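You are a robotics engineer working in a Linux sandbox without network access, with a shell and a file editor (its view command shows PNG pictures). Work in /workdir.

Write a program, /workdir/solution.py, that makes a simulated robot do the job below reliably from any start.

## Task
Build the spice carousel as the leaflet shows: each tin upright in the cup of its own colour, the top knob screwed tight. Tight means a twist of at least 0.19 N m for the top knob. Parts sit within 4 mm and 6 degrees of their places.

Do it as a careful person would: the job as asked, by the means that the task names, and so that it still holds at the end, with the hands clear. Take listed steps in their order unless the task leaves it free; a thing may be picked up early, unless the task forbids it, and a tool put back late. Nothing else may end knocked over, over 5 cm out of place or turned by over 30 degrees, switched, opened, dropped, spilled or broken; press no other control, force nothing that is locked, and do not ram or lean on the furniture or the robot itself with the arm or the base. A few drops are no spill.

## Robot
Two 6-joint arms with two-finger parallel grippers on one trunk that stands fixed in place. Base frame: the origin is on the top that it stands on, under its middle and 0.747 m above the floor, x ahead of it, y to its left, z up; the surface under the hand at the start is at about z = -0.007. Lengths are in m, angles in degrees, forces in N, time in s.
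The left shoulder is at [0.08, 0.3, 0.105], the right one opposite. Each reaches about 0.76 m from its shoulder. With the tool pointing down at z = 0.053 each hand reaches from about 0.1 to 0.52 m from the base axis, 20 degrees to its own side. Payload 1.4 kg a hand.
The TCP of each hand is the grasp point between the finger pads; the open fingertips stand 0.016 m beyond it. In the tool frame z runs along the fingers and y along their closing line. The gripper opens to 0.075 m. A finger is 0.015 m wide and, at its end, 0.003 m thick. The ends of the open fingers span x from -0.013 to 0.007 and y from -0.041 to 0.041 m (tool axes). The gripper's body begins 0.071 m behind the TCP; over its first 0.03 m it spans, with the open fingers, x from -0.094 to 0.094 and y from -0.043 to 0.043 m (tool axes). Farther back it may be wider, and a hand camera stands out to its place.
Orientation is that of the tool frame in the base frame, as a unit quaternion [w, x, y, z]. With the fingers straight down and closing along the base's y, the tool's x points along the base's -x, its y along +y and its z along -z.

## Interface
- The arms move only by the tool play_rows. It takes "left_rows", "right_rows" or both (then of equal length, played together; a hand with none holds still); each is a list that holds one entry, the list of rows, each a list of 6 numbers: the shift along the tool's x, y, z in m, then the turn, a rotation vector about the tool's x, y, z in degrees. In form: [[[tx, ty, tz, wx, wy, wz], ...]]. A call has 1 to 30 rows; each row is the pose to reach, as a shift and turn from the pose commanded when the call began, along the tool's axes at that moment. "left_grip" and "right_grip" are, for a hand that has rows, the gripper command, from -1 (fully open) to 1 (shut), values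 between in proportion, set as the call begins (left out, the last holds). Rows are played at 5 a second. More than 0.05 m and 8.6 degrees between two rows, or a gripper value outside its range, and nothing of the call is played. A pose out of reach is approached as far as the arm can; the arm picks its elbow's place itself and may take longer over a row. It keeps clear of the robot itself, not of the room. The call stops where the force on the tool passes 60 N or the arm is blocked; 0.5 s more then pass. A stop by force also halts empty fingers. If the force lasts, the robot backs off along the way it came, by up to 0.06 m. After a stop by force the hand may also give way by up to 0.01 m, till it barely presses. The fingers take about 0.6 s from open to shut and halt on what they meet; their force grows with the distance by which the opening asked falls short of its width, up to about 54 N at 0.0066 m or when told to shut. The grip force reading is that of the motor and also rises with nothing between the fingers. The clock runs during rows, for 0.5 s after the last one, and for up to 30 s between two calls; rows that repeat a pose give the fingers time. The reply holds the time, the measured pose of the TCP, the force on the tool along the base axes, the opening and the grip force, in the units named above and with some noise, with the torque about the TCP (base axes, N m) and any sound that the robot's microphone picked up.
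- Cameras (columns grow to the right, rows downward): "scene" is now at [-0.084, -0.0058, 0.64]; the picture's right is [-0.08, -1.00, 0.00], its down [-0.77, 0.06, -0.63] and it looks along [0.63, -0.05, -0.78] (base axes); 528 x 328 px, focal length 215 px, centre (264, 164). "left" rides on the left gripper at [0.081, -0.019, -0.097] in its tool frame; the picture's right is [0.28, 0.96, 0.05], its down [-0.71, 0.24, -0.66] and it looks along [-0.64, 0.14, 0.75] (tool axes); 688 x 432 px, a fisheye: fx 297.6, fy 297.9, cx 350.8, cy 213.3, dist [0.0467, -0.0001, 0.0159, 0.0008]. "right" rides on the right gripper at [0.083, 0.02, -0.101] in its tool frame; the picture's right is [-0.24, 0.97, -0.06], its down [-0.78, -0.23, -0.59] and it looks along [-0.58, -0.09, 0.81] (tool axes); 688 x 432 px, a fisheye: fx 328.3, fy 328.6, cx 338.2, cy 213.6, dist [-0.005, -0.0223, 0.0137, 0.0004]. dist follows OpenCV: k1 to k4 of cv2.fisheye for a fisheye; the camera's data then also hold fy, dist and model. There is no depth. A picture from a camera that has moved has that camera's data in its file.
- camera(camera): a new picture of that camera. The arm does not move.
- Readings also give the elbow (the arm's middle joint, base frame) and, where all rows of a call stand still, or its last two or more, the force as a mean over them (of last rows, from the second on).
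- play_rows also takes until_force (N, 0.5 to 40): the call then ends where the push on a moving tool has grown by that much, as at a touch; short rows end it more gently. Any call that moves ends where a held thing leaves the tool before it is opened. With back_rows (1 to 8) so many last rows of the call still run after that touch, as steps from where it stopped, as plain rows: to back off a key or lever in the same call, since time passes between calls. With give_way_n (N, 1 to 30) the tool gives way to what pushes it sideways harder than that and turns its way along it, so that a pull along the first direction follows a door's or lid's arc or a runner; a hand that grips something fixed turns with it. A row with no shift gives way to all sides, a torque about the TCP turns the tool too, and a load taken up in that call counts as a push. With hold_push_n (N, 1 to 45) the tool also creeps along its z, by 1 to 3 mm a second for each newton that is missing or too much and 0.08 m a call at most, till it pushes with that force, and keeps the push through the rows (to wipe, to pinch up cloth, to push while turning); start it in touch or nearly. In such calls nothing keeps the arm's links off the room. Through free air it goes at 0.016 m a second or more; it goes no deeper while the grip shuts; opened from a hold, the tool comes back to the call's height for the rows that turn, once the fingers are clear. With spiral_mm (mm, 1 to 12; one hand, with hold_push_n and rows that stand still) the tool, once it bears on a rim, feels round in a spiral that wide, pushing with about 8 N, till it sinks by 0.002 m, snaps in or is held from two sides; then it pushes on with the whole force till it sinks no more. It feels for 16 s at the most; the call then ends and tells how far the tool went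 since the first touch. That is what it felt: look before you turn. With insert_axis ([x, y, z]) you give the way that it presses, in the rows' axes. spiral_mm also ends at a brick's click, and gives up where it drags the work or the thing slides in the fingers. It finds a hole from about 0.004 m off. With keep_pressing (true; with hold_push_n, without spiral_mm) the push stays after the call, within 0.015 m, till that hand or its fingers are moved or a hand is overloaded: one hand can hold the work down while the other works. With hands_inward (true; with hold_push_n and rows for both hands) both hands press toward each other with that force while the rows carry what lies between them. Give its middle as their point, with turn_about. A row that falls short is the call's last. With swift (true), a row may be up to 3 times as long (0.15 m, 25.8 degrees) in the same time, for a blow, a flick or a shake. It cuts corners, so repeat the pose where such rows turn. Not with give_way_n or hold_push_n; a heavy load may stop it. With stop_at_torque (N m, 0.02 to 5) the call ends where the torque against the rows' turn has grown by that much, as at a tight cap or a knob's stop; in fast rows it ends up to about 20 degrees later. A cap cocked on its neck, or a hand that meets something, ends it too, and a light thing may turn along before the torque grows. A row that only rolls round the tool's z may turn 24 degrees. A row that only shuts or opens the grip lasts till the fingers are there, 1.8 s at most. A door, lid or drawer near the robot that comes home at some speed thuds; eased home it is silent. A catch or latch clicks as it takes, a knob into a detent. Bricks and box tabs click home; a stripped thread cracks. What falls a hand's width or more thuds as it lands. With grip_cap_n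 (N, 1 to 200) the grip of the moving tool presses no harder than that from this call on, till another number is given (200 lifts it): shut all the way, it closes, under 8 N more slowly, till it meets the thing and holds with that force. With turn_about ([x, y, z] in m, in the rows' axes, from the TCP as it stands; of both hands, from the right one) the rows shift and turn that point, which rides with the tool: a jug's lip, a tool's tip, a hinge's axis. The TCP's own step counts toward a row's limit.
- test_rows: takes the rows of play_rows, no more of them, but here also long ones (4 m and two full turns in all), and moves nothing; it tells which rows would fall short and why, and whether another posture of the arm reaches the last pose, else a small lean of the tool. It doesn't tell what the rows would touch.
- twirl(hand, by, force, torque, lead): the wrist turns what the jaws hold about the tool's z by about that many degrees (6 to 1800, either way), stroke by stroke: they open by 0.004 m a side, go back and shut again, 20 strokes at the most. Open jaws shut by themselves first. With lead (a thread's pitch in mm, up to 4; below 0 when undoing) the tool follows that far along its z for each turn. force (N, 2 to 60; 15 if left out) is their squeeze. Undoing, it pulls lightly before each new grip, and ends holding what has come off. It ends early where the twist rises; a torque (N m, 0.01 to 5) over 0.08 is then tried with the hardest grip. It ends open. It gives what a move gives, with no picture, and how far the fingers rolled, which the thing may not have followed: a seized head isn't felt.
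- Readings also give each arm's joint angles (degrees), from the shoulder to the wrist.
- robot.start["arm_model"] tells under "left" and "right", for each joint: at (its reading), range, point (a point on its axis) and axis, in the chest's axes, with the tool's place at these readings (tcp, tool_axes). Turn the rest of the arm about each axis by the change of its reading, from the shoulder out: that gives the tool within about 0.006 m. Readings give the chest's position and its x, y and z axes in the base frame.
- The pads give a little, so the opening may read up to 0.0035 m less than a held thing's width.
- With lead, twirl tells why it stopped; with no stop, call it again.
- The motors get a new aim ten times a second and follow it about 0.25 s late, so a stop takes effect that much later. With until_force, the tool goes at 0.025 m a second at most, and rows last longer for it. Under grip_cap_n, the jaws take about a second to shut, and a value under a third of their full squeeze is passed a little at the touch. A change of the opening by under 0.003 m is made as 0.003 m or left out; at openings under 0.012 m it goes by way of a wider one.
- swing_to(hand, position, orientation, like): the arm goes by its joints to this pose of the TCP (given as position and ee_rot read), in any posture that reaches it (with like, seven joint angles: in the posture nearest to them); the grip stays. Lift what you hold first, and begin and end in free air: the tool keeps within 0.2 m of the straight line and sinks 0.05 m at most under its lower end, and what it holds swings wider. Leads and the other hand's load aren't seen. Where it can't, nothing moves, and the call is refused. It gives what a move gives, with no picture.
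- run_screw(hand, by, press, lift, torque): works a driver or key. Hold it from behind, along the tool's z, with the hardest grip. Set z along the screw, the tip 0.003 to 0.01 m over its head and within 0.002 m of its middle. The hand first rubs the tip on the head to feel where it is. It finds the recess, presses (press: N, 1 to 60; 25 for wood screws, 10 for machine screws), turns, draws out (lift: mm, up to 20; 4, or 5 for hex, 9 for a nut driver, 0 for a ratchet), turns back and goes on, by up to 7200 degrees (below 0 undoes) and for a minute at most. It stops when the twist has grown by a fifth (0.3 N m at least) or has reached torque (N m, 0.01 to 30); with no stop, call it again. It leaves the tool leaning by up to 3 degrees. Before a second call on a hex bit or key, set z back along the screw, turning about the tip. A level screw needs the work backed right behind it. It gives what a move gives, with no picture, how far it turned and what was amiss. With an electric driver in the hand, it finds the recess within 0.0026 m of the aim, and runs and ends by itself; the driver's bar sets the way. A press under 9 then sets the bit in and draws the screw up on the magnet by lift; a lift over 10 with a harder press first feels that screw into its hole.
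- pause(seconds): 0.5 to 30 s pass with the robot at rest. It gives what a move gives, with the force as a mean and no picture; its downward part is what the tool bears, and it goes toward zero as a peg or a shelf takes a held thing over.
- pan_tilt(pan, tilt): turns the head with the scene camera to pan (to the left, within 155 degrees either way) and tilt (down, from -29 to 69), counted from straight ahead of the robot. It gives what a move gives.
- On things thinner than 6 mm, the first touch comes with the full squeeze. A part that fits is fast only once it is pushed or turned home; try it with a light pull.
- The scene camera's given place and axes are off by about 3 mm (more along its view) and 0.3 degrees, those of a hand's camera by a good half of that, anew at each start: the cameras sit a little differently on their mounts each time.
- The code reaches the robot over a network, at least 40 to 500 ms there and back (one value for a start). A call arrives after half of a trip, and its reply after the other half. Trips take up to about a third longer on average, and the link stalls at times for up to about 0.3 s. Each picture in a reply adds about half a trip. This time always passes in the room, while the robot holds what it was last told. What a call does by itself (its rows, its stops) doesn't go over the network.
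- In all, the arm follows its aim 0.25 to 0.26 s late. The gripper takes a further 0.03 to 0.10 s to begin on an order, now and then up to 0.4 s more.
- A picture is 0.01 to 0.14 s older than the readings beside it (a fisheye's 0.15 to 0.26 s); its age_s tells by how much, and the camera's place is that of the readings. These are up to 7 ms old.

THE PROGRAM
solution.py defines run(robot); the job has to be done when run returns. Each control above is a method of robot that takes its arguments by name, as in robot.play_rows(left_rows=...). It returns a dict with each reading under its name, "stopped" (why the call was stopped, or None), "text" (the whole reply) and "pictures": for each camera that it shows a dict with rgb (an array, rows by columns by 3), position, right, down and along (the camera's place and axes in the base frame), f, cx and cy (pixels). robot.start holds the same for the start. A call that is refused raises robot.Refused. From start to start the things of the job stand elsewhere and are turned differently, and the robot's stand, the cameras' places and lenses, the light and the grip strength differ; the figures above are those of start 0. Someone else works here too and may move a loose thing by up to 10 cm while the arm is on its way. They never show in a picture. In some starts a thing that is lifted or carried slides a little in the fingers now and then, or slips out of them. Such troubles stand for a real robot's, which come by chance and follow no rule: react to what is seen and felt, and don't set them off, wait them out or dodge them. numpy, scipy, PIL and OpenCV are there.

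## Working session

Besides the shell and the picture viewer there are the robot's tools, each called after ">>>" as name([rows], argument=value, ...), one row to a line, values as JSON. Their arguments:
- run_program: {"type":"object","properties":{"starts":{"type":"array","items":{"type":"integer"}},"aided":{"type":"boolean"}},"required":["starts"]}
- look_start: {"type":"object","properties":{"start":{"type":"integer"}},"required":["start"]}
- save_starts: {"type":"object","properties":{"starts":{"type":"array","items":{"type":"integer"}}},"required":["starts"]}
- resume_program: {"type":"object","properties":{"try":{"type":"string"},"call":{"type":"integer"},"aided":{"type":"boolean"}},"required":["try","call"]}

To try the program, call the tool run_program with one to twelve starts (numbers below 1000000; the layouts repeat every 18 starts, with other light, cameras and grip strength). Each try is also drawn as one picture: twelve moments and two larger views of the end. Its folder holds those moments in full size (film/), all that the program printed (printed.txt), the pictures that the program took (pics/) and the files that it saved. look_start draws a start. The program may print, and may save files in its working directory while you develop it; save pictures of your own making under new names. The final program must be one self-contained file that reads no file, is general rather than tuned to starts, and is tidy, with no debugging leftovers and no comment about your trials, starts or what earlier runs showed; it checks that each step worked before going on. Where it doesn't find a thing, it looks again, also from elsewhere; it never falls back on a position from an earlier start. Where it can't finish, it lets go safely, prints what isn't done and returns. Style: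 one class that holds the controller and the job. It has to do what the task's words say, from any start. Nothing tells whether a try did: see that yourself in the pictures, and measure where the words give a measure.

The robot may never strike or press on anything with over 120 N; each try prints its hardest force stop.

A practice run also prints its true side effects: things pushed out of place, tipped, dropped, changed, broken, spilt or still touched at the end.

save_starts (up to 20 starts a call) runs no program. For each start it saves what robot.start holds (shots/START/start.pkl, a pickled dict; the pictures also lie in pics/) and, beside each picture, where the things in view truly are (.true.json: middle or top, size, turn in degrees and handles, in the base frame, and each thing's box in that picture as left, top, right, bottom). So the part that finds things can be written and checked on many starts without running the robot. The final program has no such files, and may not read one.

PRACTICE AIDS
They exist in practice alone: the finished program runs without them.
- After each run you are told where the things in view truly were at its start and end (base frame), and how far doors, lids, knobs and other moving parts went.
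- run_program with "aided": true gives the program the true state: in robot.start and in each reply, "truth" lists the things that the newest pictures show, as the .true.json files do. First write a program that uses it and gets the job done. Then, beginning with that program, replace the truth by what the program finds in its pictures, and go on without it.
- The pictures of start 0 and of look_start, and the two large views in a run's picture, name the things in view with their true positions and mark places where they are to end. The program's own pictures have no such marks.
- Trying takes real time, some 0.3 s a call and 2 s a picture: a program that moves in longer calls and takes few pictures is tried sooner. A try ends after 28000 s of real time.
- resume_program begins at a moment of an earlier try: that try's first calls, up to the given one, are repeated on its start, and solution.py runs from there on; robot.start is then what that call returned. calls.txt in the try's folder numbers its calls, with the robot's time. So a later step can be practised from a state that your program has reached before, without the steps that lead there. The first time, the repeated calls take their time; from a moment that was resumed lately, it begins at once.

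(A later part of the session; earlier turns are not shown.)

>>> resume_program(try="017_start19", call=68, aided=true)

```text
start 19: the program ran to its end; ended at 371 s after 155 calls; force stops 0; side effects: wj spice race is still touched; picture: runs/021_start19/film.png
truly, at the start (base frame, m): carousel base middle [0.284, 0.168, 0.097], turned -93.0 degrees; ball race middle [0.469, 0.22, -0.003], turned -26.0 degrees; paprika tin middle [0.433, -0.02, 0.019], turned -55.0 degrees; turmeric tin middle [0.255, -0.047, 0.019], turned -97.0 degrees; oregano tin middle [0.493, -0.056, 0.019], turned -48.0 degrees; cinnamon tin middle [0.393, -0.103, 0.019], turned -137.0 degrees; poppy tin middle [0.29, -0.247, 0.019], turned -95.0 degrees; garlic tin middle [0.152, 0.215, 0.019], turned -1.0 degrees; large turntable middle [0.161, 0.553, 0.009], turned -177.0 degrees; cumin tin middle [0.534, -0.263, 0.019], turned 16.0 degrees; sumac tin middle [0.31, -0.38, 0.019], turned -111.0 degrees; pepper tin middle [0.488, 0.082, 0.019], turned -127.0 degrees; ginger tin middle [0.136, 0.128, 0.019], turned 92.0 degrees; small turntable middle [0.431, 0.358, 0.02], turned -107.0 degrees; spacer column middle [0.203, -0.146, 0.02], turned 117.0 degrees; brass collar middle [0.364, 0.036, -0.003], turned -143.0 degrees
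truly, at the end (base frame, m): carousel base middle [0.284, 0.168, 0.097], turned -93.0 degrees; ball race middle [0.284, 0.168, 0.196], turned -30.0 degrees; paprika tin middle [0.433, -0.02, 0.019], turned -55.0 degrees; turmeric tin middle [0.255, -0.047, 0.019], turned -97.0 degrees; oregano tin middle [0.493, -0.056, 0.019], turned -48.0 degrees; cinnamon tin middle [0.393, -0.103, 0.019], turned -137.0 degrees; poppy tin middle [0.29, -0.247, 0.019], turned -95.0 degrees; garlic tin middle [0.152, 0.215, 0.019], turned -1.0 degrees; large turntable middle [0.161, 0.553, 0.009], turned -177.0 degrees; cumin tin middle [0.534, -0.263, 0.019], turned 16.0 degrees; sumac tin middle [0.31, -0.38, 0.019], turned -111.0 degrees; pepper tin middle [0.488, 0.082, 0.019], turned -127.0 degrees; ginger tin middle [0.136, 0.128, 0.019], turned 92.0 degrees; small turntable middle [0.431, 0.358, 0.02], turned -107.0 degrees; spacer column middle [0.203, -0.146, 0.02], turned 117.0 degrees; brass collar middle [0.364, 0.036, -0.003], turned -143.0 degrees
```

```bash
cd /workdir; grep -v creep runs/021*/out.txt | tr -d , | cut -c1-320
```

```text
   0    0 STEP ball race size 1.023 cpu 0
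   0    0  insert left ball race (274 167 30)(-30 44 0)
   4  154   spot ball r 0.75 #2 E(-7.9 -3.2 1.8)t2 (-4 -0 12)(0 44 -0)
   8  160    h (183.3) depth (8.0) lag (-0.3 -0.1 1.0) F [1.0 -0.8 -0.8]
twist (1.2 -0.3 -9.3) 14.8/z196/t1/y-30/F2 22.2/z188/t1/y-18/F-0 23.4/z187/t0/y-41/F-2 25.4/z185/t1/y-18/F-1
fast (1.3 -0.2 -7.9) 15.9/z198/t4/y-29/F8
push (1.4 -0.6 -8.6) 14.4/z196/t1/y-30/F3 14.6/z196/t2/y-30/F4 15.3/z196/t3/y-30/F7 17.6/z196/t4/y-30/F6 17.8/z196/t5/y-30/F9 18.1/z196/t5/y-30/F10 18.3/z196/t6/y-30/F13
twist (0.3 -1.3 4.1) -0.0/z210/t3/y-30/F-0 2.4/z208/t3/y-18/F-2 3.2/z207/t3/y-41/F-2 4.0/z206/t4/y-18/F-2 5.0/z205/t4/y-41/F-1 5.9/z205/t4/y-18/F-1 6.3/z204/t3/y-29/F-0
fast (1.6 -0.7 -9.4) 18.0/z196/t4/y-30/F7
push (3.0 -0.2 -12.9) 14.4/z198/t0/y-30/F5 15.5/z198/t1/y-30/F7 15.7/z198/t2/y-30/F10 15.8/z198/t3/y-30/F14 16.0/z198/t3/y-30/F16 16.1/z199/t4/y-30/F18 14.7/z200/t6/y-30/F19
twist (1.4 -0.6 -9.9) 13.0/z198/t1/y-30/F2 20.0/z190/t2/y-18/F-1 23.9/z186/t2/y-41/F-2 24.6/z186/t2/y-18/F-2
fast (1.6 -0.2 -10.1) 15.2/z198/t3/y-29/F9
push (1.7 -1.6 -8.5) 14.4/z196/t1/y-30/F2 14.7/z196/t1/y-30/F3 15.2/z196/t1/y-30/F6 17.3/z196/t2/y-30/F5 18.0/z196/t3/y-30/F8 18.2/z196/t4/y-30/F10 18.3/z196/t4/y-30/F13
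END real 186 sim 371 cpu 1
```

```bash
cd /workdir && ls && wc -l src/* && cat mk.sh && cat src/a_head.py src/a_shapes.py src/b_init.py src/c_motion.py
```

```text
__pycache__
dev
lay.py
mk.sh
o.sh
o2.sh
pics
runs
shots
solution.py
src
start0
  207 src/a_head.py
  154 src/a_shapes.py
   49 src/b_init.py
  129 src/c_motion.py
  234 src/d_track.py
  161 src/e_find.py
  131 src/f_plan.py
  242 src/g_hand.py
  111 src/h_job.py
   74 src/x_debug.py
 1492 total
#!/bin/sh
# mk.sh [until-part] [resume-pickle] : debug build
cd /workdir; cat src/[a-x]_*.py > solution.py; printf "UNTIL='%s'\nRESUME='%s'\nSAVE=1\nVERB=${VERB:-0}\n" "$1" "$2" >> solution.py; python -m py_compile solution.py; python -m pyflakes solution.py 2>/dev/null
"""Builds the spice carousel.

One Kalman filter holds the places of all parts, their common size and the errors of arms and
cameras. Every picture updates it by fitting the parts' outlines. All poses are 4 x 4 matrices in
the robot's base axes with z = 0 on the table. An "aim" is a pose of a hand, given as
(x, y, z, yaw, pitch, bank) of the point between its pads; pitch leans the fingers outward.
"""
from types import SimpleNamespace

import cv2
import numpy as np
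from numpy.linalg import inv, norm
from scipy import ndimage
from scipy.linalg import block_diag
from scipy.optimize import linear_sum_assignment
from scipy.spatial.transform import Rotation

MM = 0.001
DEG = np.pi / 180


def shift(offset):
    offset = np.asarray(offset, float)
    pose = np.tile(np.eye(4), offset.shape[:-1] + (1, 1))
    pose[..., :3, 3] = offset
    return pose


def turn(axis, angle):
    pose = np.tile(np.eye(4), np.shape(angle) + (1, 1))
    i, j = (axis + 1) % 3, (axis + 2) % 3
    pose[..., i, i] = pose[..., j, j] = np.cos(angle)
    pose[..., j, i] = np.sin(angle)
    pose[..., i, j] = -np.sin(angle)
    return pose


def nudge(step):
    """The pose of a shift and a rotation vector."""
    pose = shift(step[..., :3])
    pose[..., :3, :3] = Rotation.from_rotvec(step[..., 3:]).as_matrix()
    return pose


def step_of(pose):
    return np.concatenate([pose[..., :3, 3], Rotation.from_matrix(pose[..., :3, :3]).as_rotvec()], -1)


def moved(pose, points):
    return points @ np.swapaxes(pose[..., :3, :3], -1, -2) + pose[..., None, :3, 3]


def adjoint(pose):
    """Takes a small step in the axes of a pose to the same step in the outer axes."""
    axes = pose[:3, :3]
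    return np.block([[axes, np.cross(pose[:3, 3], axes.T).T], [np.zeros((3, 3)), axes]])


def wrap(angle):
    return (angle + np.pi) % (2 * np.pi) - np.pi


def ring(count):
    angle = np.arange(count) * 2 * np.pi / count
    return np.c_[np.cos(angle), np.sin(angle), np.zeros(count)]


def grid(*axes):
    return np.stack(np.meshgrid(*axes, indexing="ij"), -1).reshape(-1, len(axes))


def spread(across, along, tilt, spin):
    """Standard deviations of a pose, from mm and degrees."""
    return np.array([across * MM, across * MM, along * MM, tilt * DEG, tilt * DEG, spin * DEG])


def raised(aim, height):
    return aim + np.multiply.outer(height, [0, 0, 1, 0, 0, 0])


# ---------------------------------------------------------------- the robot

SHOULDER = np.array([0.06, 0.3, 0.105])
LINKS = [((0, 0, 0), 2), ((0.02, 0, 0), 1), ((0, 0, 0.264), 1), ((0.245, 0, 0.06), 1),
         ((0.074, 0, 0), 2), ((0, 0, 0), 0)]
TOOL = turn(1, 90 * DEG) @ shift([0.044, 0, 0.1663])
PAD = shift([0, 0, 0.008])
FULL_OPENING = 0.075


def chain(angles):
    """Poses of the six joints and of the tool, from the shoulder."""
    poses = [np.eye(4)]
    for k, (offset, axis) in enumerate(LINKS):
        poses.append(poses[-1] @ shift(offset) @ turn(axis, angles[..., k]))
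    return poses[1:] + [poses[-1] @ TOOL]


def joint_angles(tool):
    """Inverse of chain; NaN where the pose is out of reach."""
    wrist = tool @ inv(TOOL)
    x, y, z = np.moveaxis(wrist[..., :3, 3], -1, 0)
    swing = np.arctan2(y, x)
    axes = turn(2, -swing) @ wrist
    dip = np.arctan2(-axes[..., 2, 0], axes[..., 0, 0])
    out, up = np.hypot(x, y) - 0.02 - 0.074 * np.cos(dip), z + 0.074 * np.sin(dip)
    span, upper, fore = np.hypot(out, up), 0.264, np.hypot(0.245, 0.06)
    with np.errstate(invalid="ignore"):
        lean = np.arctan2(out, up) - np.arccos((upper ** 2 + span ** 2 - fore ** 2) / (2 * upper * span))
    elbow = np.arctan2(0.06, 0.245) - np.arctan2(up - upper * np.cos(lean), out - upper * np.sin(lean)) - lean
    return np.stack([swing, lean, elbow, dip - lean - elbow, np.arcsin(np.clip(axes[..., 1, 0], -1, 1)),
                     np.arctan2(-axes[..., 1, 2], axes[..., 1, 1])], -1)


def tool_pose(aim):
    return (shift(aim[..., :3]) @ turn(2, aim[..., 3]) @ turn(0, aim[..., 5])
            @ turn(1, np.pi - aim[..., 4]) @ inv(PAD))


def aim_of(tool):
    closing = tool[:3, 1]
    yaw, bank = np.arctan2(-closing[0], closing[1]), np.arcsin(closing[2])
    ahead = (turn(0, -bank) @ turn(2, -yaw) @ tool)[:3, 2]
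    return np.r_[(tool @ PAD)[:3, 3], yaw, np.arctan2(ahead[0], -ahead[2]), bank]


def holding(grip, point, yaw):
    """The aims with these yaws that hold a part upright on a point. A grip is an aim in the part's frame."""
    aims = np.tile(grip, np.shape(yaw) + (1,))
    aims[..., :3], aims[..., 3] = point + turn(2, yaw - grip[3])[..., :3, :3] @ grip[:3], yaw
    return aims


def hand_balls(opening, camera):
    """Balls (x, y, z, radius) that fill fingers, gripper body and camera, in the tool frame."""
    balls = []
    for z in (14.5, 10, 5, -1, -8, -16, -25, -35, -46, -59):
        radius = min(1.5 + 0.16 * (14.5 - z), 12)
        far = np.interp(z, (-55, -40, 16), (-94, -55, -6))
        for x in np.linspace(far + radius, 7 - radius, 5):
            balls += [(x, side * (opening / 2 / MM + radius), z, radius) for side in (-1, 1)]
    balls += [(x, y, -87, 17) for x in (-78, -56, -34, -12) for y in (-28, 0, 28)]
    balls += [(-44, 0, z, 35) for z in (-120, -150, -180)]
    x, y, z = camera / MM
    balls += [(x * share, y * share, -121, 9) for share in (0, 0.2, 0.4, 0.6, 0.8)]
    return np.array(balls + [(x + 9, y, z - 11, 21)]) * MM


FINGER_BALLS = slice(100)
UPPER_ARM = np.array([(0, 0, z, 0.036) for z in np.linspace(0, 0.2, 6)] + [(0, 0, 0.264, 0.056)])
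FOREARM = np.array([(0.04, 0, 0.04, 0.055)] + [(x, 0, 0.06, 0.04) for x in np.linspace(0.08, 0.245, 5)])
MAST = np.array([(-0.27 * z, 0, z, 0.04) for z in np.arange(0, 0.6, 0.04)])
# Foot of the mast, shoulders and their plates as upright cylinders (x, y, radius, height).
STAND = [(0, 0, 0.055, 0.1)] + [
    (0.06, side * y, 0.05, height) for side in (-1, 1)
    for y, height in ((0.23, 0.025), (0.3, 0.11), (0.37, 0.025))]

# ---------------------------------------------------------------- the parts

# Colours of the parts, in a picture where the table has the brightness GROUND.
GROUND = 90
COLOURS = {
    "paprika": (186, 66, 51), "turmeric": (207, 178, 56), "oregano": (71, 134, 61), "cinnamon": (122, 80, 48),
    "poppy": (59, 99, 163), "garlic": (211, 209, 201), "cumin": (225, 127, 49), "sumac": (104, 59, 133),
    "pepper": (39, 39, 34), "ginger": (214, 132, 151), "base": (38, 38, 35), "ball race": (152, 150, 136),
    "large turntable": (145, 110, 45), "small turntable": (145, 110, 45), "spacer": (105, 79, 54),
    "collar": (159, 134, 68), "knob": (87, 63, 39)}
# Each turntable's cups, anticlockwise from above; the radius they stand on; the thickness of its disc.
CUPS = {"large turntable": (("paprika", "turmeric", "oregano", "cinnamon", "poppy", "garlic"), 74.5, 8),
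        "small turntable": (("cumin", "sumac", "pepper", "ginger"), 51, 6)}
CUP_HEIGHT = 10
TINS = CUPS["large turntable"][0] + CUPS["small turntable"][0]


def cup_places(turntable):
    names, radius, disc = CUPS[turntable]
    return dict(zip(names, ring(len(names)) * radius + [0, 0, disc]))


def turntable_solids(name, radius, height):
    disc = CUPS[name][2]
    return [((0, 0), [(radius, 0), (radius, disc)]), ((0, 0), [(14, disc), (14, height), (5.3, height)])] + [
        (place[:2], [(25.6, disc), (25.6, disc + CUP_HEIGHT)]) for place in cup_places(name).values()]


# Each kind of part as turned solids: (axis, profile of (radius, height)), in mm at the nominal size.
SOLIDS = {
    "base": [((0, 0), [(75, 0), (75, 11.5), (68, 13), (30, 17)]), ((0, 0), [(5, 18), (5, 191)]),
             ((0, 0), [(3.8, 191), (3.8, 205)])],
    "ball race": [((0, 0), [(24, 0), (24, 12), (5.3, 12)])],
    "large turntable": turntable_solids("large turntable", 104, 36),
    "spacer": [((0, 0), [(15, 0), (15, 56), (5.3, 56)])],
    "small turntable": turntable_solids("small turntable", 80, 56),
    "collar": [((0, 0), [(12, 0), (12, 12), (5.3, 12)])],
    "knob": [((0, 0), [(12, 0), (12, 11.5)]), ((0, 0), [(12, 13), (17.6, 17), (17.6, 29), (15, 32), (9, 34)])],
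    "tin": [((0, 0), [(21.7, 0), (21.7, 34.3), (21.7, 55)])]}
STACK = ("ball race", "large turntable", "spacer", "small turntable", "collar", "knob")
STACK_FOOT = 18 * MM
# The leaflet's order. Tins go in by opposite pairs, which keeps their turntable level.
ORDER = ("ball race", "large turntable", "paprika", "cinnamon", "turmeric", "poppy", "oregano", "garlic",
         "spacer", "small turntable", "cumin", "pepper", "sumac", "ginger", "collar", "knob")
# How each kind is held: height of the pads and width there (mm), squeeze (N), pitches to place it with (degrees).
GRIPS = {
    "ball race": (12.5, 48, 25, (44, 38, 32)), "large turntable": (25, 28, 50, (46, 40, 34)),
    "spacer": (46, 30, 30, (46, 52, 42)), "small turntable": (42, 28, 50, (42, 48, 37)),
    "collar": (12.5, 24, 25, (34, 40, 29)), "knob": (25, 35, 30, (38, 44, 33)),
    "tin": (43, 43.4, 25, (12, 0, 22, 30, 38, 46))}


def edge_model(solids):
    """Points on all rims (place, tangent, normals of both faces) and on all flanks of these solids."""
    rims, flanks = [], []
    for axis, profile in solids:
        profile = np.array(profile, float)
        faces = np.diff(np.vstack([(0, profile[0, 1]), profile, (0, profile[-1, 1])]), axis=0)
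        normals = faces[:, ::-1] * [1, -1] / norm(faces, axis=1)[:, None]
        for k, (radius, z) in enumerate(profile):
            bend = normals[k] @ normals[k + 1]
            for out in ring(int(np.clip(1.7 * radius, 16, 64))):
                rims.append([*(out * radius + [*axis, z]) * MM, -out[1], out[0], 0, not 0.3 < bend < 0.9999,
                             *out[:2] * normals[k, 0], normals[k, 1], *out[:2] * normals[k + 1, 0], normals[k + 1, 1]])
            if k and profile[k - 1, 0] == radius:
                heights = np.linspace(profile[k - 1, 1], z, min(int(faces[k, 1] / 3), 30) + 1)[1:-1]
                flanks += [(*axis, height, side * radius) for height in heights for side in (-1, 1)]
    return np.array(rims), np.array(flanks) * MM


def cylinders(solids, inner):
    """The cylinders (x, y, radius, foot, top) inside or around these solids."""
    result = []
    for axis, profile in solids:
        widest = max(radius for radius, _ in profile)
        heights = [z for radius, z in profile if radius == widest or not inner]
        result.append((*axis, widest, min(heights), max(heights)))
    return np.array(result) * MM


def shape_of(solids):
    rims, flanks = edge_model(solids)
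    hull = cylinders(solids, False)
    shell = np.vstack([ring(int(r / 0.002) + 3) * r + [x, y, z] for x, y, radius, foot, top in hull
                       for r in np.arange(radius, 0, -0.018) for z in (foot, top)])
    return SimpleNamespace(rims=rims, flanks=flanks, core=cylinders(solids, True), hull=hull, shell=shell,
                           radius=hull[:, 2].max(), height=hull[:, 4].max())


SHAPES = {kind: shape_of(solids) for kind, solids in SOLIDS.items()}
ROUND_SHAPES = {kind: shape_of(solids[:2]) for kind, solids in SOLIDS.items()}


def behind(eye, points, solids, slack):
    """Which points these cylinders, grown by the slack, hide from the eye."""
    ray = (points - eye)[:, None]
    start = eye[:2] - solids[:, :2]
    a, b = (ray[..., :2] ** 2).sum(-1) + 1e-12, (ray[..., :2] * start).sum(-1)
    half = np.sqrt(np.maximum(b ** 2 - a * ((start ** 2).sum(-1) - (solids[:, 2] + slack) ** 2), 0))
    ends = [(z - eye[2]) / (ray[..., 2] + 1e-12) for z in (solids[:, 3] - slack, solids[:, 4] + slack)]
    enter = np.maximum(np.maximum((-b - half) / a, np.minimum(*ends)), 0)
    leave = np.minimum(np.minimum((-b + half) / a, np.maximum(*ends)), 1)
    return (enter < leave).any(1)


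def outline(shape, eye):
    """Points and tangents of the edges that a part shows to an eye, in the part's own frame."""
    rims, flanks = shape.rims, shape.flanks
    sight = eye - rims[:, :3]
    sight /= norm(sight, axis=1)[:, None]
    lower, upper = (sight * rims[:, 7:10]).sum(1), (sight * rims[:, 10:13]).sum(1)
    rims = rims[(lower * upper < 0) | (rims[:, 6] > 0) & (lower > 0.15) & (upper > 0.15)]
    sight = eye[:2] - flanks[:, :2]
    radius = abs(flanks[:, 3])
    angle = (np.arctan2(sight[:, 1], sight[:, 0])
             + np.sign(flanks[:, 3]) * np.arccos(np.minimum(radius / norm(sight, axis=1), 1)))
    sides = flanks[:, :3] + radius[:, None] * np.c_[np.cos(angle), np.sin(angle), 0 * angle]
    sides = sides[norm(sight, axis=1) > radius + 0.15 * abs(eye[2])]
    points = np.vstack([rims[:, :3], sides])
    tangents = np.vstack([rims[:, 3:6], np.tile([0, 0, 1], (len(sides), 1))])
    seen = ~behind(eye, points, shape.core, -0.5 * MM)
    return points[seen], tangents[seen]


# ---------------------------------------------------------------- pictures


def camera_pose(picture):
    pose = shift(picture["position"])
    pose[:3, :3] = Rotation.from_matrix(np.c_[picture["right"], picture["down"], picture["along"]]).as_matrix()
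    return pose


def pixels(view, points):
    picture = view.picture
    local = (points - view.pose[:3, 3]) @ view.pose[:3, :3]
    if "dist" in picture:
        off = np.hypot(local[..., 0], local[..., 1]) + 1e-12
        angle = np.arctan2(off, local[..., 2])
        scale = angle * np.polyval([*picture["dist"][::-1], 1], np.minimum(angle ** 2, 2)) / off
    else:
        scale = 1 / np.maximum(local[..., 2], 1e-3)
    focal = picture["f"], picture.get("fy", picture["f"])
    return local[..., :2] * scale[..., None] * focal + (picture["cx"] - 0.5, picture["cy"] - 0.5)


def pixels_and_normals(view, points, tangents):
    at = pixels(view, points)
    along = pixels(view, points + 0.1 * MM * tangents) - at
    return at, along[..., ::-1] * [1, -1] / (norm(along, axis=-1, keepdims=True) + 1e-12)


def sample(image, at):
    """Values of an image at these pixels, zero outside."""
    flat = at.reshape(-1, 2).astype(np.float32)
    rows = np.pad(flat, ((0, 512 - len(flat) % 512), (0, 0))).reshape(-1, 512, 2)
    values = cv2.remap(image, rows, None, cv2.INTER_LINEAR)
    return values.reshape((-1,) + image.shape[2:])[:len(flat)].reshape(at.shape[:-1] + image.shape[2:])


def grain_of(rgb):
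    """The direction of the edge at each pixel, as a doubled angle, of length 0 (none) to 1 (clear)."""
    image = cv2.GaussianBlur(np.log(rgb + 30), (0, 0), 0.7)
    dx, dy = cv2.Scharr(image, -1, 1, 0) / 32, cv2.Scharr(image, -1, 0, 1) / 32
    strength = (dx ** 2 + dy ** 2).sum(2)
    floor = 5 * np.median(strength) + 0.015 ** 2
    return np.dstack([(dx ** 2 - dy ** 2).sum(2), 2 * (dx * dy).sum(2)]) / (strength + floor)[..., None]


def agreement(grain, at, normals):
    """1 where the picture has an edge with this normal, about 0 in clutter or on plain ground."""
    found = sample(grain, at)
    nx, ny = normals[..., 0], normals[..., 1]
    return found[..., 0] * (nx ** 2 - ny ** 2) + found[..., 1] * 2 * nx * ny


def nearest_edges(view, at, normals, reach):
    """How far along each normal the picture's edge lies, and how much it can be trusted."""
    offsets = np.arange(-reach - 1.5, reach + 1.6, 0.5)
    line = at[:, None] + offsets[:, None] * normals[:, None]
    aside = normals[:, None, ::-1] * [1, -1]
    values = sum(sample(view.rgb, line + k * aside) for k in (-1, 0, 1)) / 3
    contrast, offsets = norm(values[:, 4:] - values[:, :-4], axis=2), offsets[3:-3]
    before, middle, after = contrast[:, :-2], contrast[:, 1:-1], contrast[:, 2:]
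    peaks = middle * (middle >= before) * (middle > after)
    best = np.arange(len(at)), (np.sqrt(peaks) * np.exp(-(offsets / reach) ** 2)).argmax(1)
    bulge = np.maximum(2 * middle[best] - before[best] - after[best], 1e-6)
    offset = offsets[best[1]] + np.clip(0.25 * (after[best] - before[best]) / bulge, -0.25, 0.25)
    trust = np.maximum(agreement(view.grain, at + offset[:, None] * normals, normals), 0) ** 2
    return offset, trust * peaks[best] / (peaks[best] + 15)


def tint(rgb, ground):
    """Two coordinates of hue and saturation, and the brightness against the table's."""
    rgb = np.asarray(rgb) + 6.0
    red, green, blue = np.moveaxis(rgb / rgb.sum(-1, keepdims=True), -1, 0)
    return np.stack([red - green, (red + green - 2 * blue) / 3 ** 0.5, np.log(rgb.mean(-1) / (ground + 6))], -1)


def colour_misfit(view, rgb, name):
    """How many standard deviations these colours lie from the colour of a part."""
    wanted = tint(COLOURS[name], GROUND)
    error = (tint(rgb, view.ground.mean()) - wanted) @ turn(2, np.arctan2(wanted[1], wanted[0]))[:3, :3]
    return norm(error / (norm(wanted[:2]) * np.array([0.28, 0.07, 0]) + [0.04, 0.035, 0.25]), axis=-1)


class CarouselBuilder:
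    SIZE, LIFT = 0, 1  # in the state: the parts' common size; the height of the base frame over the table
    PLAY = spread(0.5, 0.5, 0.15, 0.2)  # what the model of an arm's errors leaves over
    EDGE_NOISE = 0.35  # pixels
    SURPRISE = 45  # chi-square beyond which a fit is not believed
    MATCH = 0.42  # edge agreement from which a part counts as seen
    FOUND = 0.36  # edge agreement, less colour misfit, from which a lost part counts as found
    ENOUGH = 0.3  # ease from which an aim is used
    SLACK = 0.014  # how much wider than a part the jaws open
    HOVER = 0.07  # height over its grip from which a hand comes down on a part
    TIGHT = 0.33  # N m as read; the margin over the 0.19 asked for covers the joints' friction
    YAWS = np.arange(-180, 180, 10) * DEG
    MAP = np.arange(-0.14, 0.9, 0.01), np.arange(-0.85, 1.0, 0.01)  # cells that cover the reach of the arms

    def __init__(self, robot):
        self.robot = robot
        self.state, self.cov = np.zeros(0), np.zeros((0, 0))
        self.add_states([0.045, 0.005])
        self.state[:] = 1, 0.005
        self.head = SimpleNamespace(name="scene", lens=self.add_states(spread(3, 5, 0.3, 0.3)),
                                    play=self.add_states(self.PLAY))
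        self.arms = self.left, self.right = self.new_arm("left", 1), self.new_arm("right", -1)
        self.parts = {name: SimpleNamespace(name=name, kind="tin" if name in TINS else name, pose=None, holder=None,
                                            done=False, index=self.add_states(np.zeros(6))) for name in COLOURS}
        self.base = self.parts["base"]
        self.votes = np.zeros([len(axis) for axis in self.MAP])
        self.table, self.front = self.votes == 0, np.full(len(self.MAP[1]), 9.0)
        self.read(robot.start)
        for arm in self.arms:
            arm.mount = inv(arm.shoulder @ chain(arm.angles)[6]) @ camera_pose(robot.start["pictures"][arm.name])
            arm.looked = arm.angles

    def add_states(self, deviations):
        index = slice(len(self.state), len(self.state) + len(deviations))
        self.state = np.pad(self.state, (0, len(deviations)))
        self.cov = np.pad(self.cov, (0, len(deviations)))
        self.cov[index, index] = np.diag(np.square(deviations))
        return index

    def new_arm(self, name, side):
        errors = [[1, 1, 1.2, 1.5, 1.5, 2.5], [0.3, 0.4, 0.5, 0.7, 0.8, 0.5], [0, 0.05, 0.08, 0.3, 0, 0]]
        return SimpleNamespace(
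            name=name, side=side, aligned=False, parked=False, post_seen_at=np.zeros(3),
            shoulder=shift(SHOULDER * [1, side, 1]),
            limits=np.array([[-145, -88, -88, -88, -88, -118], [145, 118, 85, 88, 88, 118]]) * DEG,
            root=self.add_states(spread(3, 3, 0.9, 0)), errors=self.add_states(np.ravel(errors) * DEG),
            lens=self.add_states(spread(1.5, 2, 0.2, 0.2)), play=self.add_states(self.PLAY))

    # ------------------------------------------------------------ moving

    def read(self, reply):
        self.reply = reply
        for arm in self.arms:
            pose = shift(reply[arm.name + "_position"])
            pose[:3, :3] = Rotation.from_quat(np.roll(reply[arm.name + "_ee_rot"], -1)).as_matrix()
            arm.angles = joint_angles(inv(arm.shoulder) @ pose)
            arm.opening = reply[arm.name + "_gripper_width"]

    def root(self, arm):
        return shift([0, 0, self.state[self.LIFT]]) @ arm.shoulder @ nudge(self.state[arm.root])

    @staticmethod
    def error_terms(angles):
        """What each joint's error grows with: a constant, its angle, and the weight on it."""
        load = np.zeros_like(angles)
        bend = np.cumsum(angles[..., 1:4], -1)
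        load[..., 3] = 1.3 * np.cos(bend[..., 2])
        load[..., 2] = load[..., 3] + 5 * np.cos(bend[..., 1] - 0.24)
        load[..., 1] = load[..., 2] + 8.5 * np.sin(bend[..., 0])
        return np.stack([np.ones_like(angles), angles, load], -2)

    def joint_errors(self, arm, angles):
        return (self.error_terms(angles) * self.state[arm.errors].reshape(3, 6)).sum(-2)

    def links(self, arm, angles):
        """True poses of joints and tool at these readings."""
        root = self.root(arm)
        poses = [root @ pose for pose in chain(angles + self.joint_errors(arm, angles))]
        return poses[:6] + [poses[6] @ nudge(self.state[arm.play])]

    def tool(self, arm):
        return self.links(arm, arm.angles)[6]

    def readings_for(self, arm, aim):
        true = joint_angles(inv(self.root(arm)) @ tool_pose(aim) @ inv(nudge(self.state[arm.play])))
        return true - self.joint_errors(arm, true - self.joint_errors(arm, true))

    @staticmethod
    def leeway(arm, angles):
        """How far the joints are from their limits."""
        return np.nan_to_num(np.minimum(angles - arm.limits[0], arm.limits[1] - angles).min(-1), nan=-1)

    def take_over(self, arm):
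        """Commands the pose that the arm is in, so that later rows count from a known pose."""
        arm.sent, arm.trim = arm.angles, np.zeros(6)
        arm.aim = aim_of(self.tool(arm))
        self.read(self.robot.swing_to(hand=arm.name, position=list(self.reply[arm.name + "_position"]),
                                      orientation=list(self.reply[arm.name + "_ee_rot"])))

    def play(self, arm, path, **options):
        """Plays joint readings as rows. Tells whether they ran to their end."""
        rows = step_of(inv(chain(arm.sent)[6]) @ chain(path)[6])
        rows[:, 3:] /= DEG
        self.read(self.robot.play_rows(**{arm.name + "_rows": [rows.tolist()]}, **options))
        arm.sent = path[-1]
        if self.reply["stopped"] or "approached as far" in self.reply["text"] or "would meet" in self.reply["text"]:
            why = self.reply["stopped"] or "a pose was out of reach"
            self.take_over(arm)
            if "torque" not in why:
                raise RuntimeError(why)
            return False
        return True

    def follow(self, arm, aims, pace=1.0, **options):
        """Moves along closely spaced aims, starting and stopping softly."""
        path = np.vstack([arm.sent, self.readings_for(arm, aims) + arm.trim])
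        if self.leeway(arm, path[1:]).min() < 0:
            raise RuntimeError("a pose is out of reach")
        poses = chain(path)[6]
        steps = step_of(inv(poses[:-1]) @ poses[1:])
        rows = np.maximum(norm(steps[:, :3], axis=1) / 0.03, norm(steps[:, 3:], axis=1) / (6.2 * DEG)) / pace
        rows = np.r_[0, np.cumsum(rows + 1e-6)]
        calls = int(np.ceil(rows[-1] / 27))
        time = np.linspace(0, 1, int(np.ceil(rows[-1] / calls + 0.7)) + 1)[1:]
        eased = np.r_[np.interp(time, (0, 0.1, 0.2, 0.8, 0.9, 1), (0, 0.03, 0.12, 0.88, 0.97, 1)), 1]
        arm.aim = aims[-1]
        for call in range(calls):
            at = (call + eased) * rows[-1] / calls
            if not self.play(arm, np.stack([np.interp(at, rows, joint) for joint in path.T], 1), **options):
                return False
        return True

    def slide(self, arm, aim, pace=0.5, **options):
        """Moves in a straight line."""
        way = aim - arm.aim
        way[3] = wrap(way[3])
        return self.follow(arm, arm.aim + np.linspace(0, 1, 25)[1:, None] * way, pace, **options)

    def lag(self, arm):
        """Where the pads are, from where they should be."""
        return (self.tool(arm) @ PAD)[:3, 3] - arm.aim[:3]

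    def creep(self, arm, aim, heights, within):
        """Comes down over an aim by steps, and trims the command for what the soft joints fall short."""
        for step in range(len(heights) + 6):
            if step >= len(heights) and norm(self.lag(arm) * [1, 1, 0.6]) < within:
                return
            arm.trim = np.clip(arm.trim + 0.7 * (self.readings_for(arm, arm.aim) - arm.angles), -3 * DEG, 3 * DEG)
            self.slide(arm, raised(aim, heights[min(step, len(heights) - 1)]), 0.3)

    def set_jaws(self, arm, opening, force=200):
        grip = float(np.clip(1 - 2 * opening / FULL_OPENING, -1, 1))
        self.play(arm, arm.sent[None], grip_cap_n=force, **{arm.name + "_grip": grip})

    @staticmethod
    def polar_aim(arm, bearing, reach, height, yaw, pitch):
        """An aim as seen from the shoulder; angles in degrees, counted toward the arm's own side."""
        bearing, yaw = arm.side * bearing * DEG, arm.side * yaw * DEG
        x, y = arm.shoulder[:2, 3] + reach * np.array([np.cos(bearing), np.sin(bearing)])
        return np.array([x, y, height, bearing + yaw, pitch * DEG, 0])

    @staticmethod
    def to_polar(arm, aim):
        x, y = np.moveaxis(aim[..., :2] - arm.shoulder[:2, 3], -1, 0)
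        polar = aim.copy()
        polar[..., 0], polar[..., 1] = np.arctan2(y, x), np.hypot(x, y)
        polar[..., 3] = wrap(aim[..., 3] - polar[..., 0])
        return polar

    @staticmethod
    def from_polar(arm, polar):
        aim = polar.copy()
        aim[..., 0] = arm.shoulder[0, 3] + polar[..., 1] * np.cos(polar[..., 0])
        aim[..., 1] = arm.shoulder[1, 3] + polar[..., 1] * np.sin(polar[..., 0])
        aim[..., 3] += polar[..., 0]
        return aim
```

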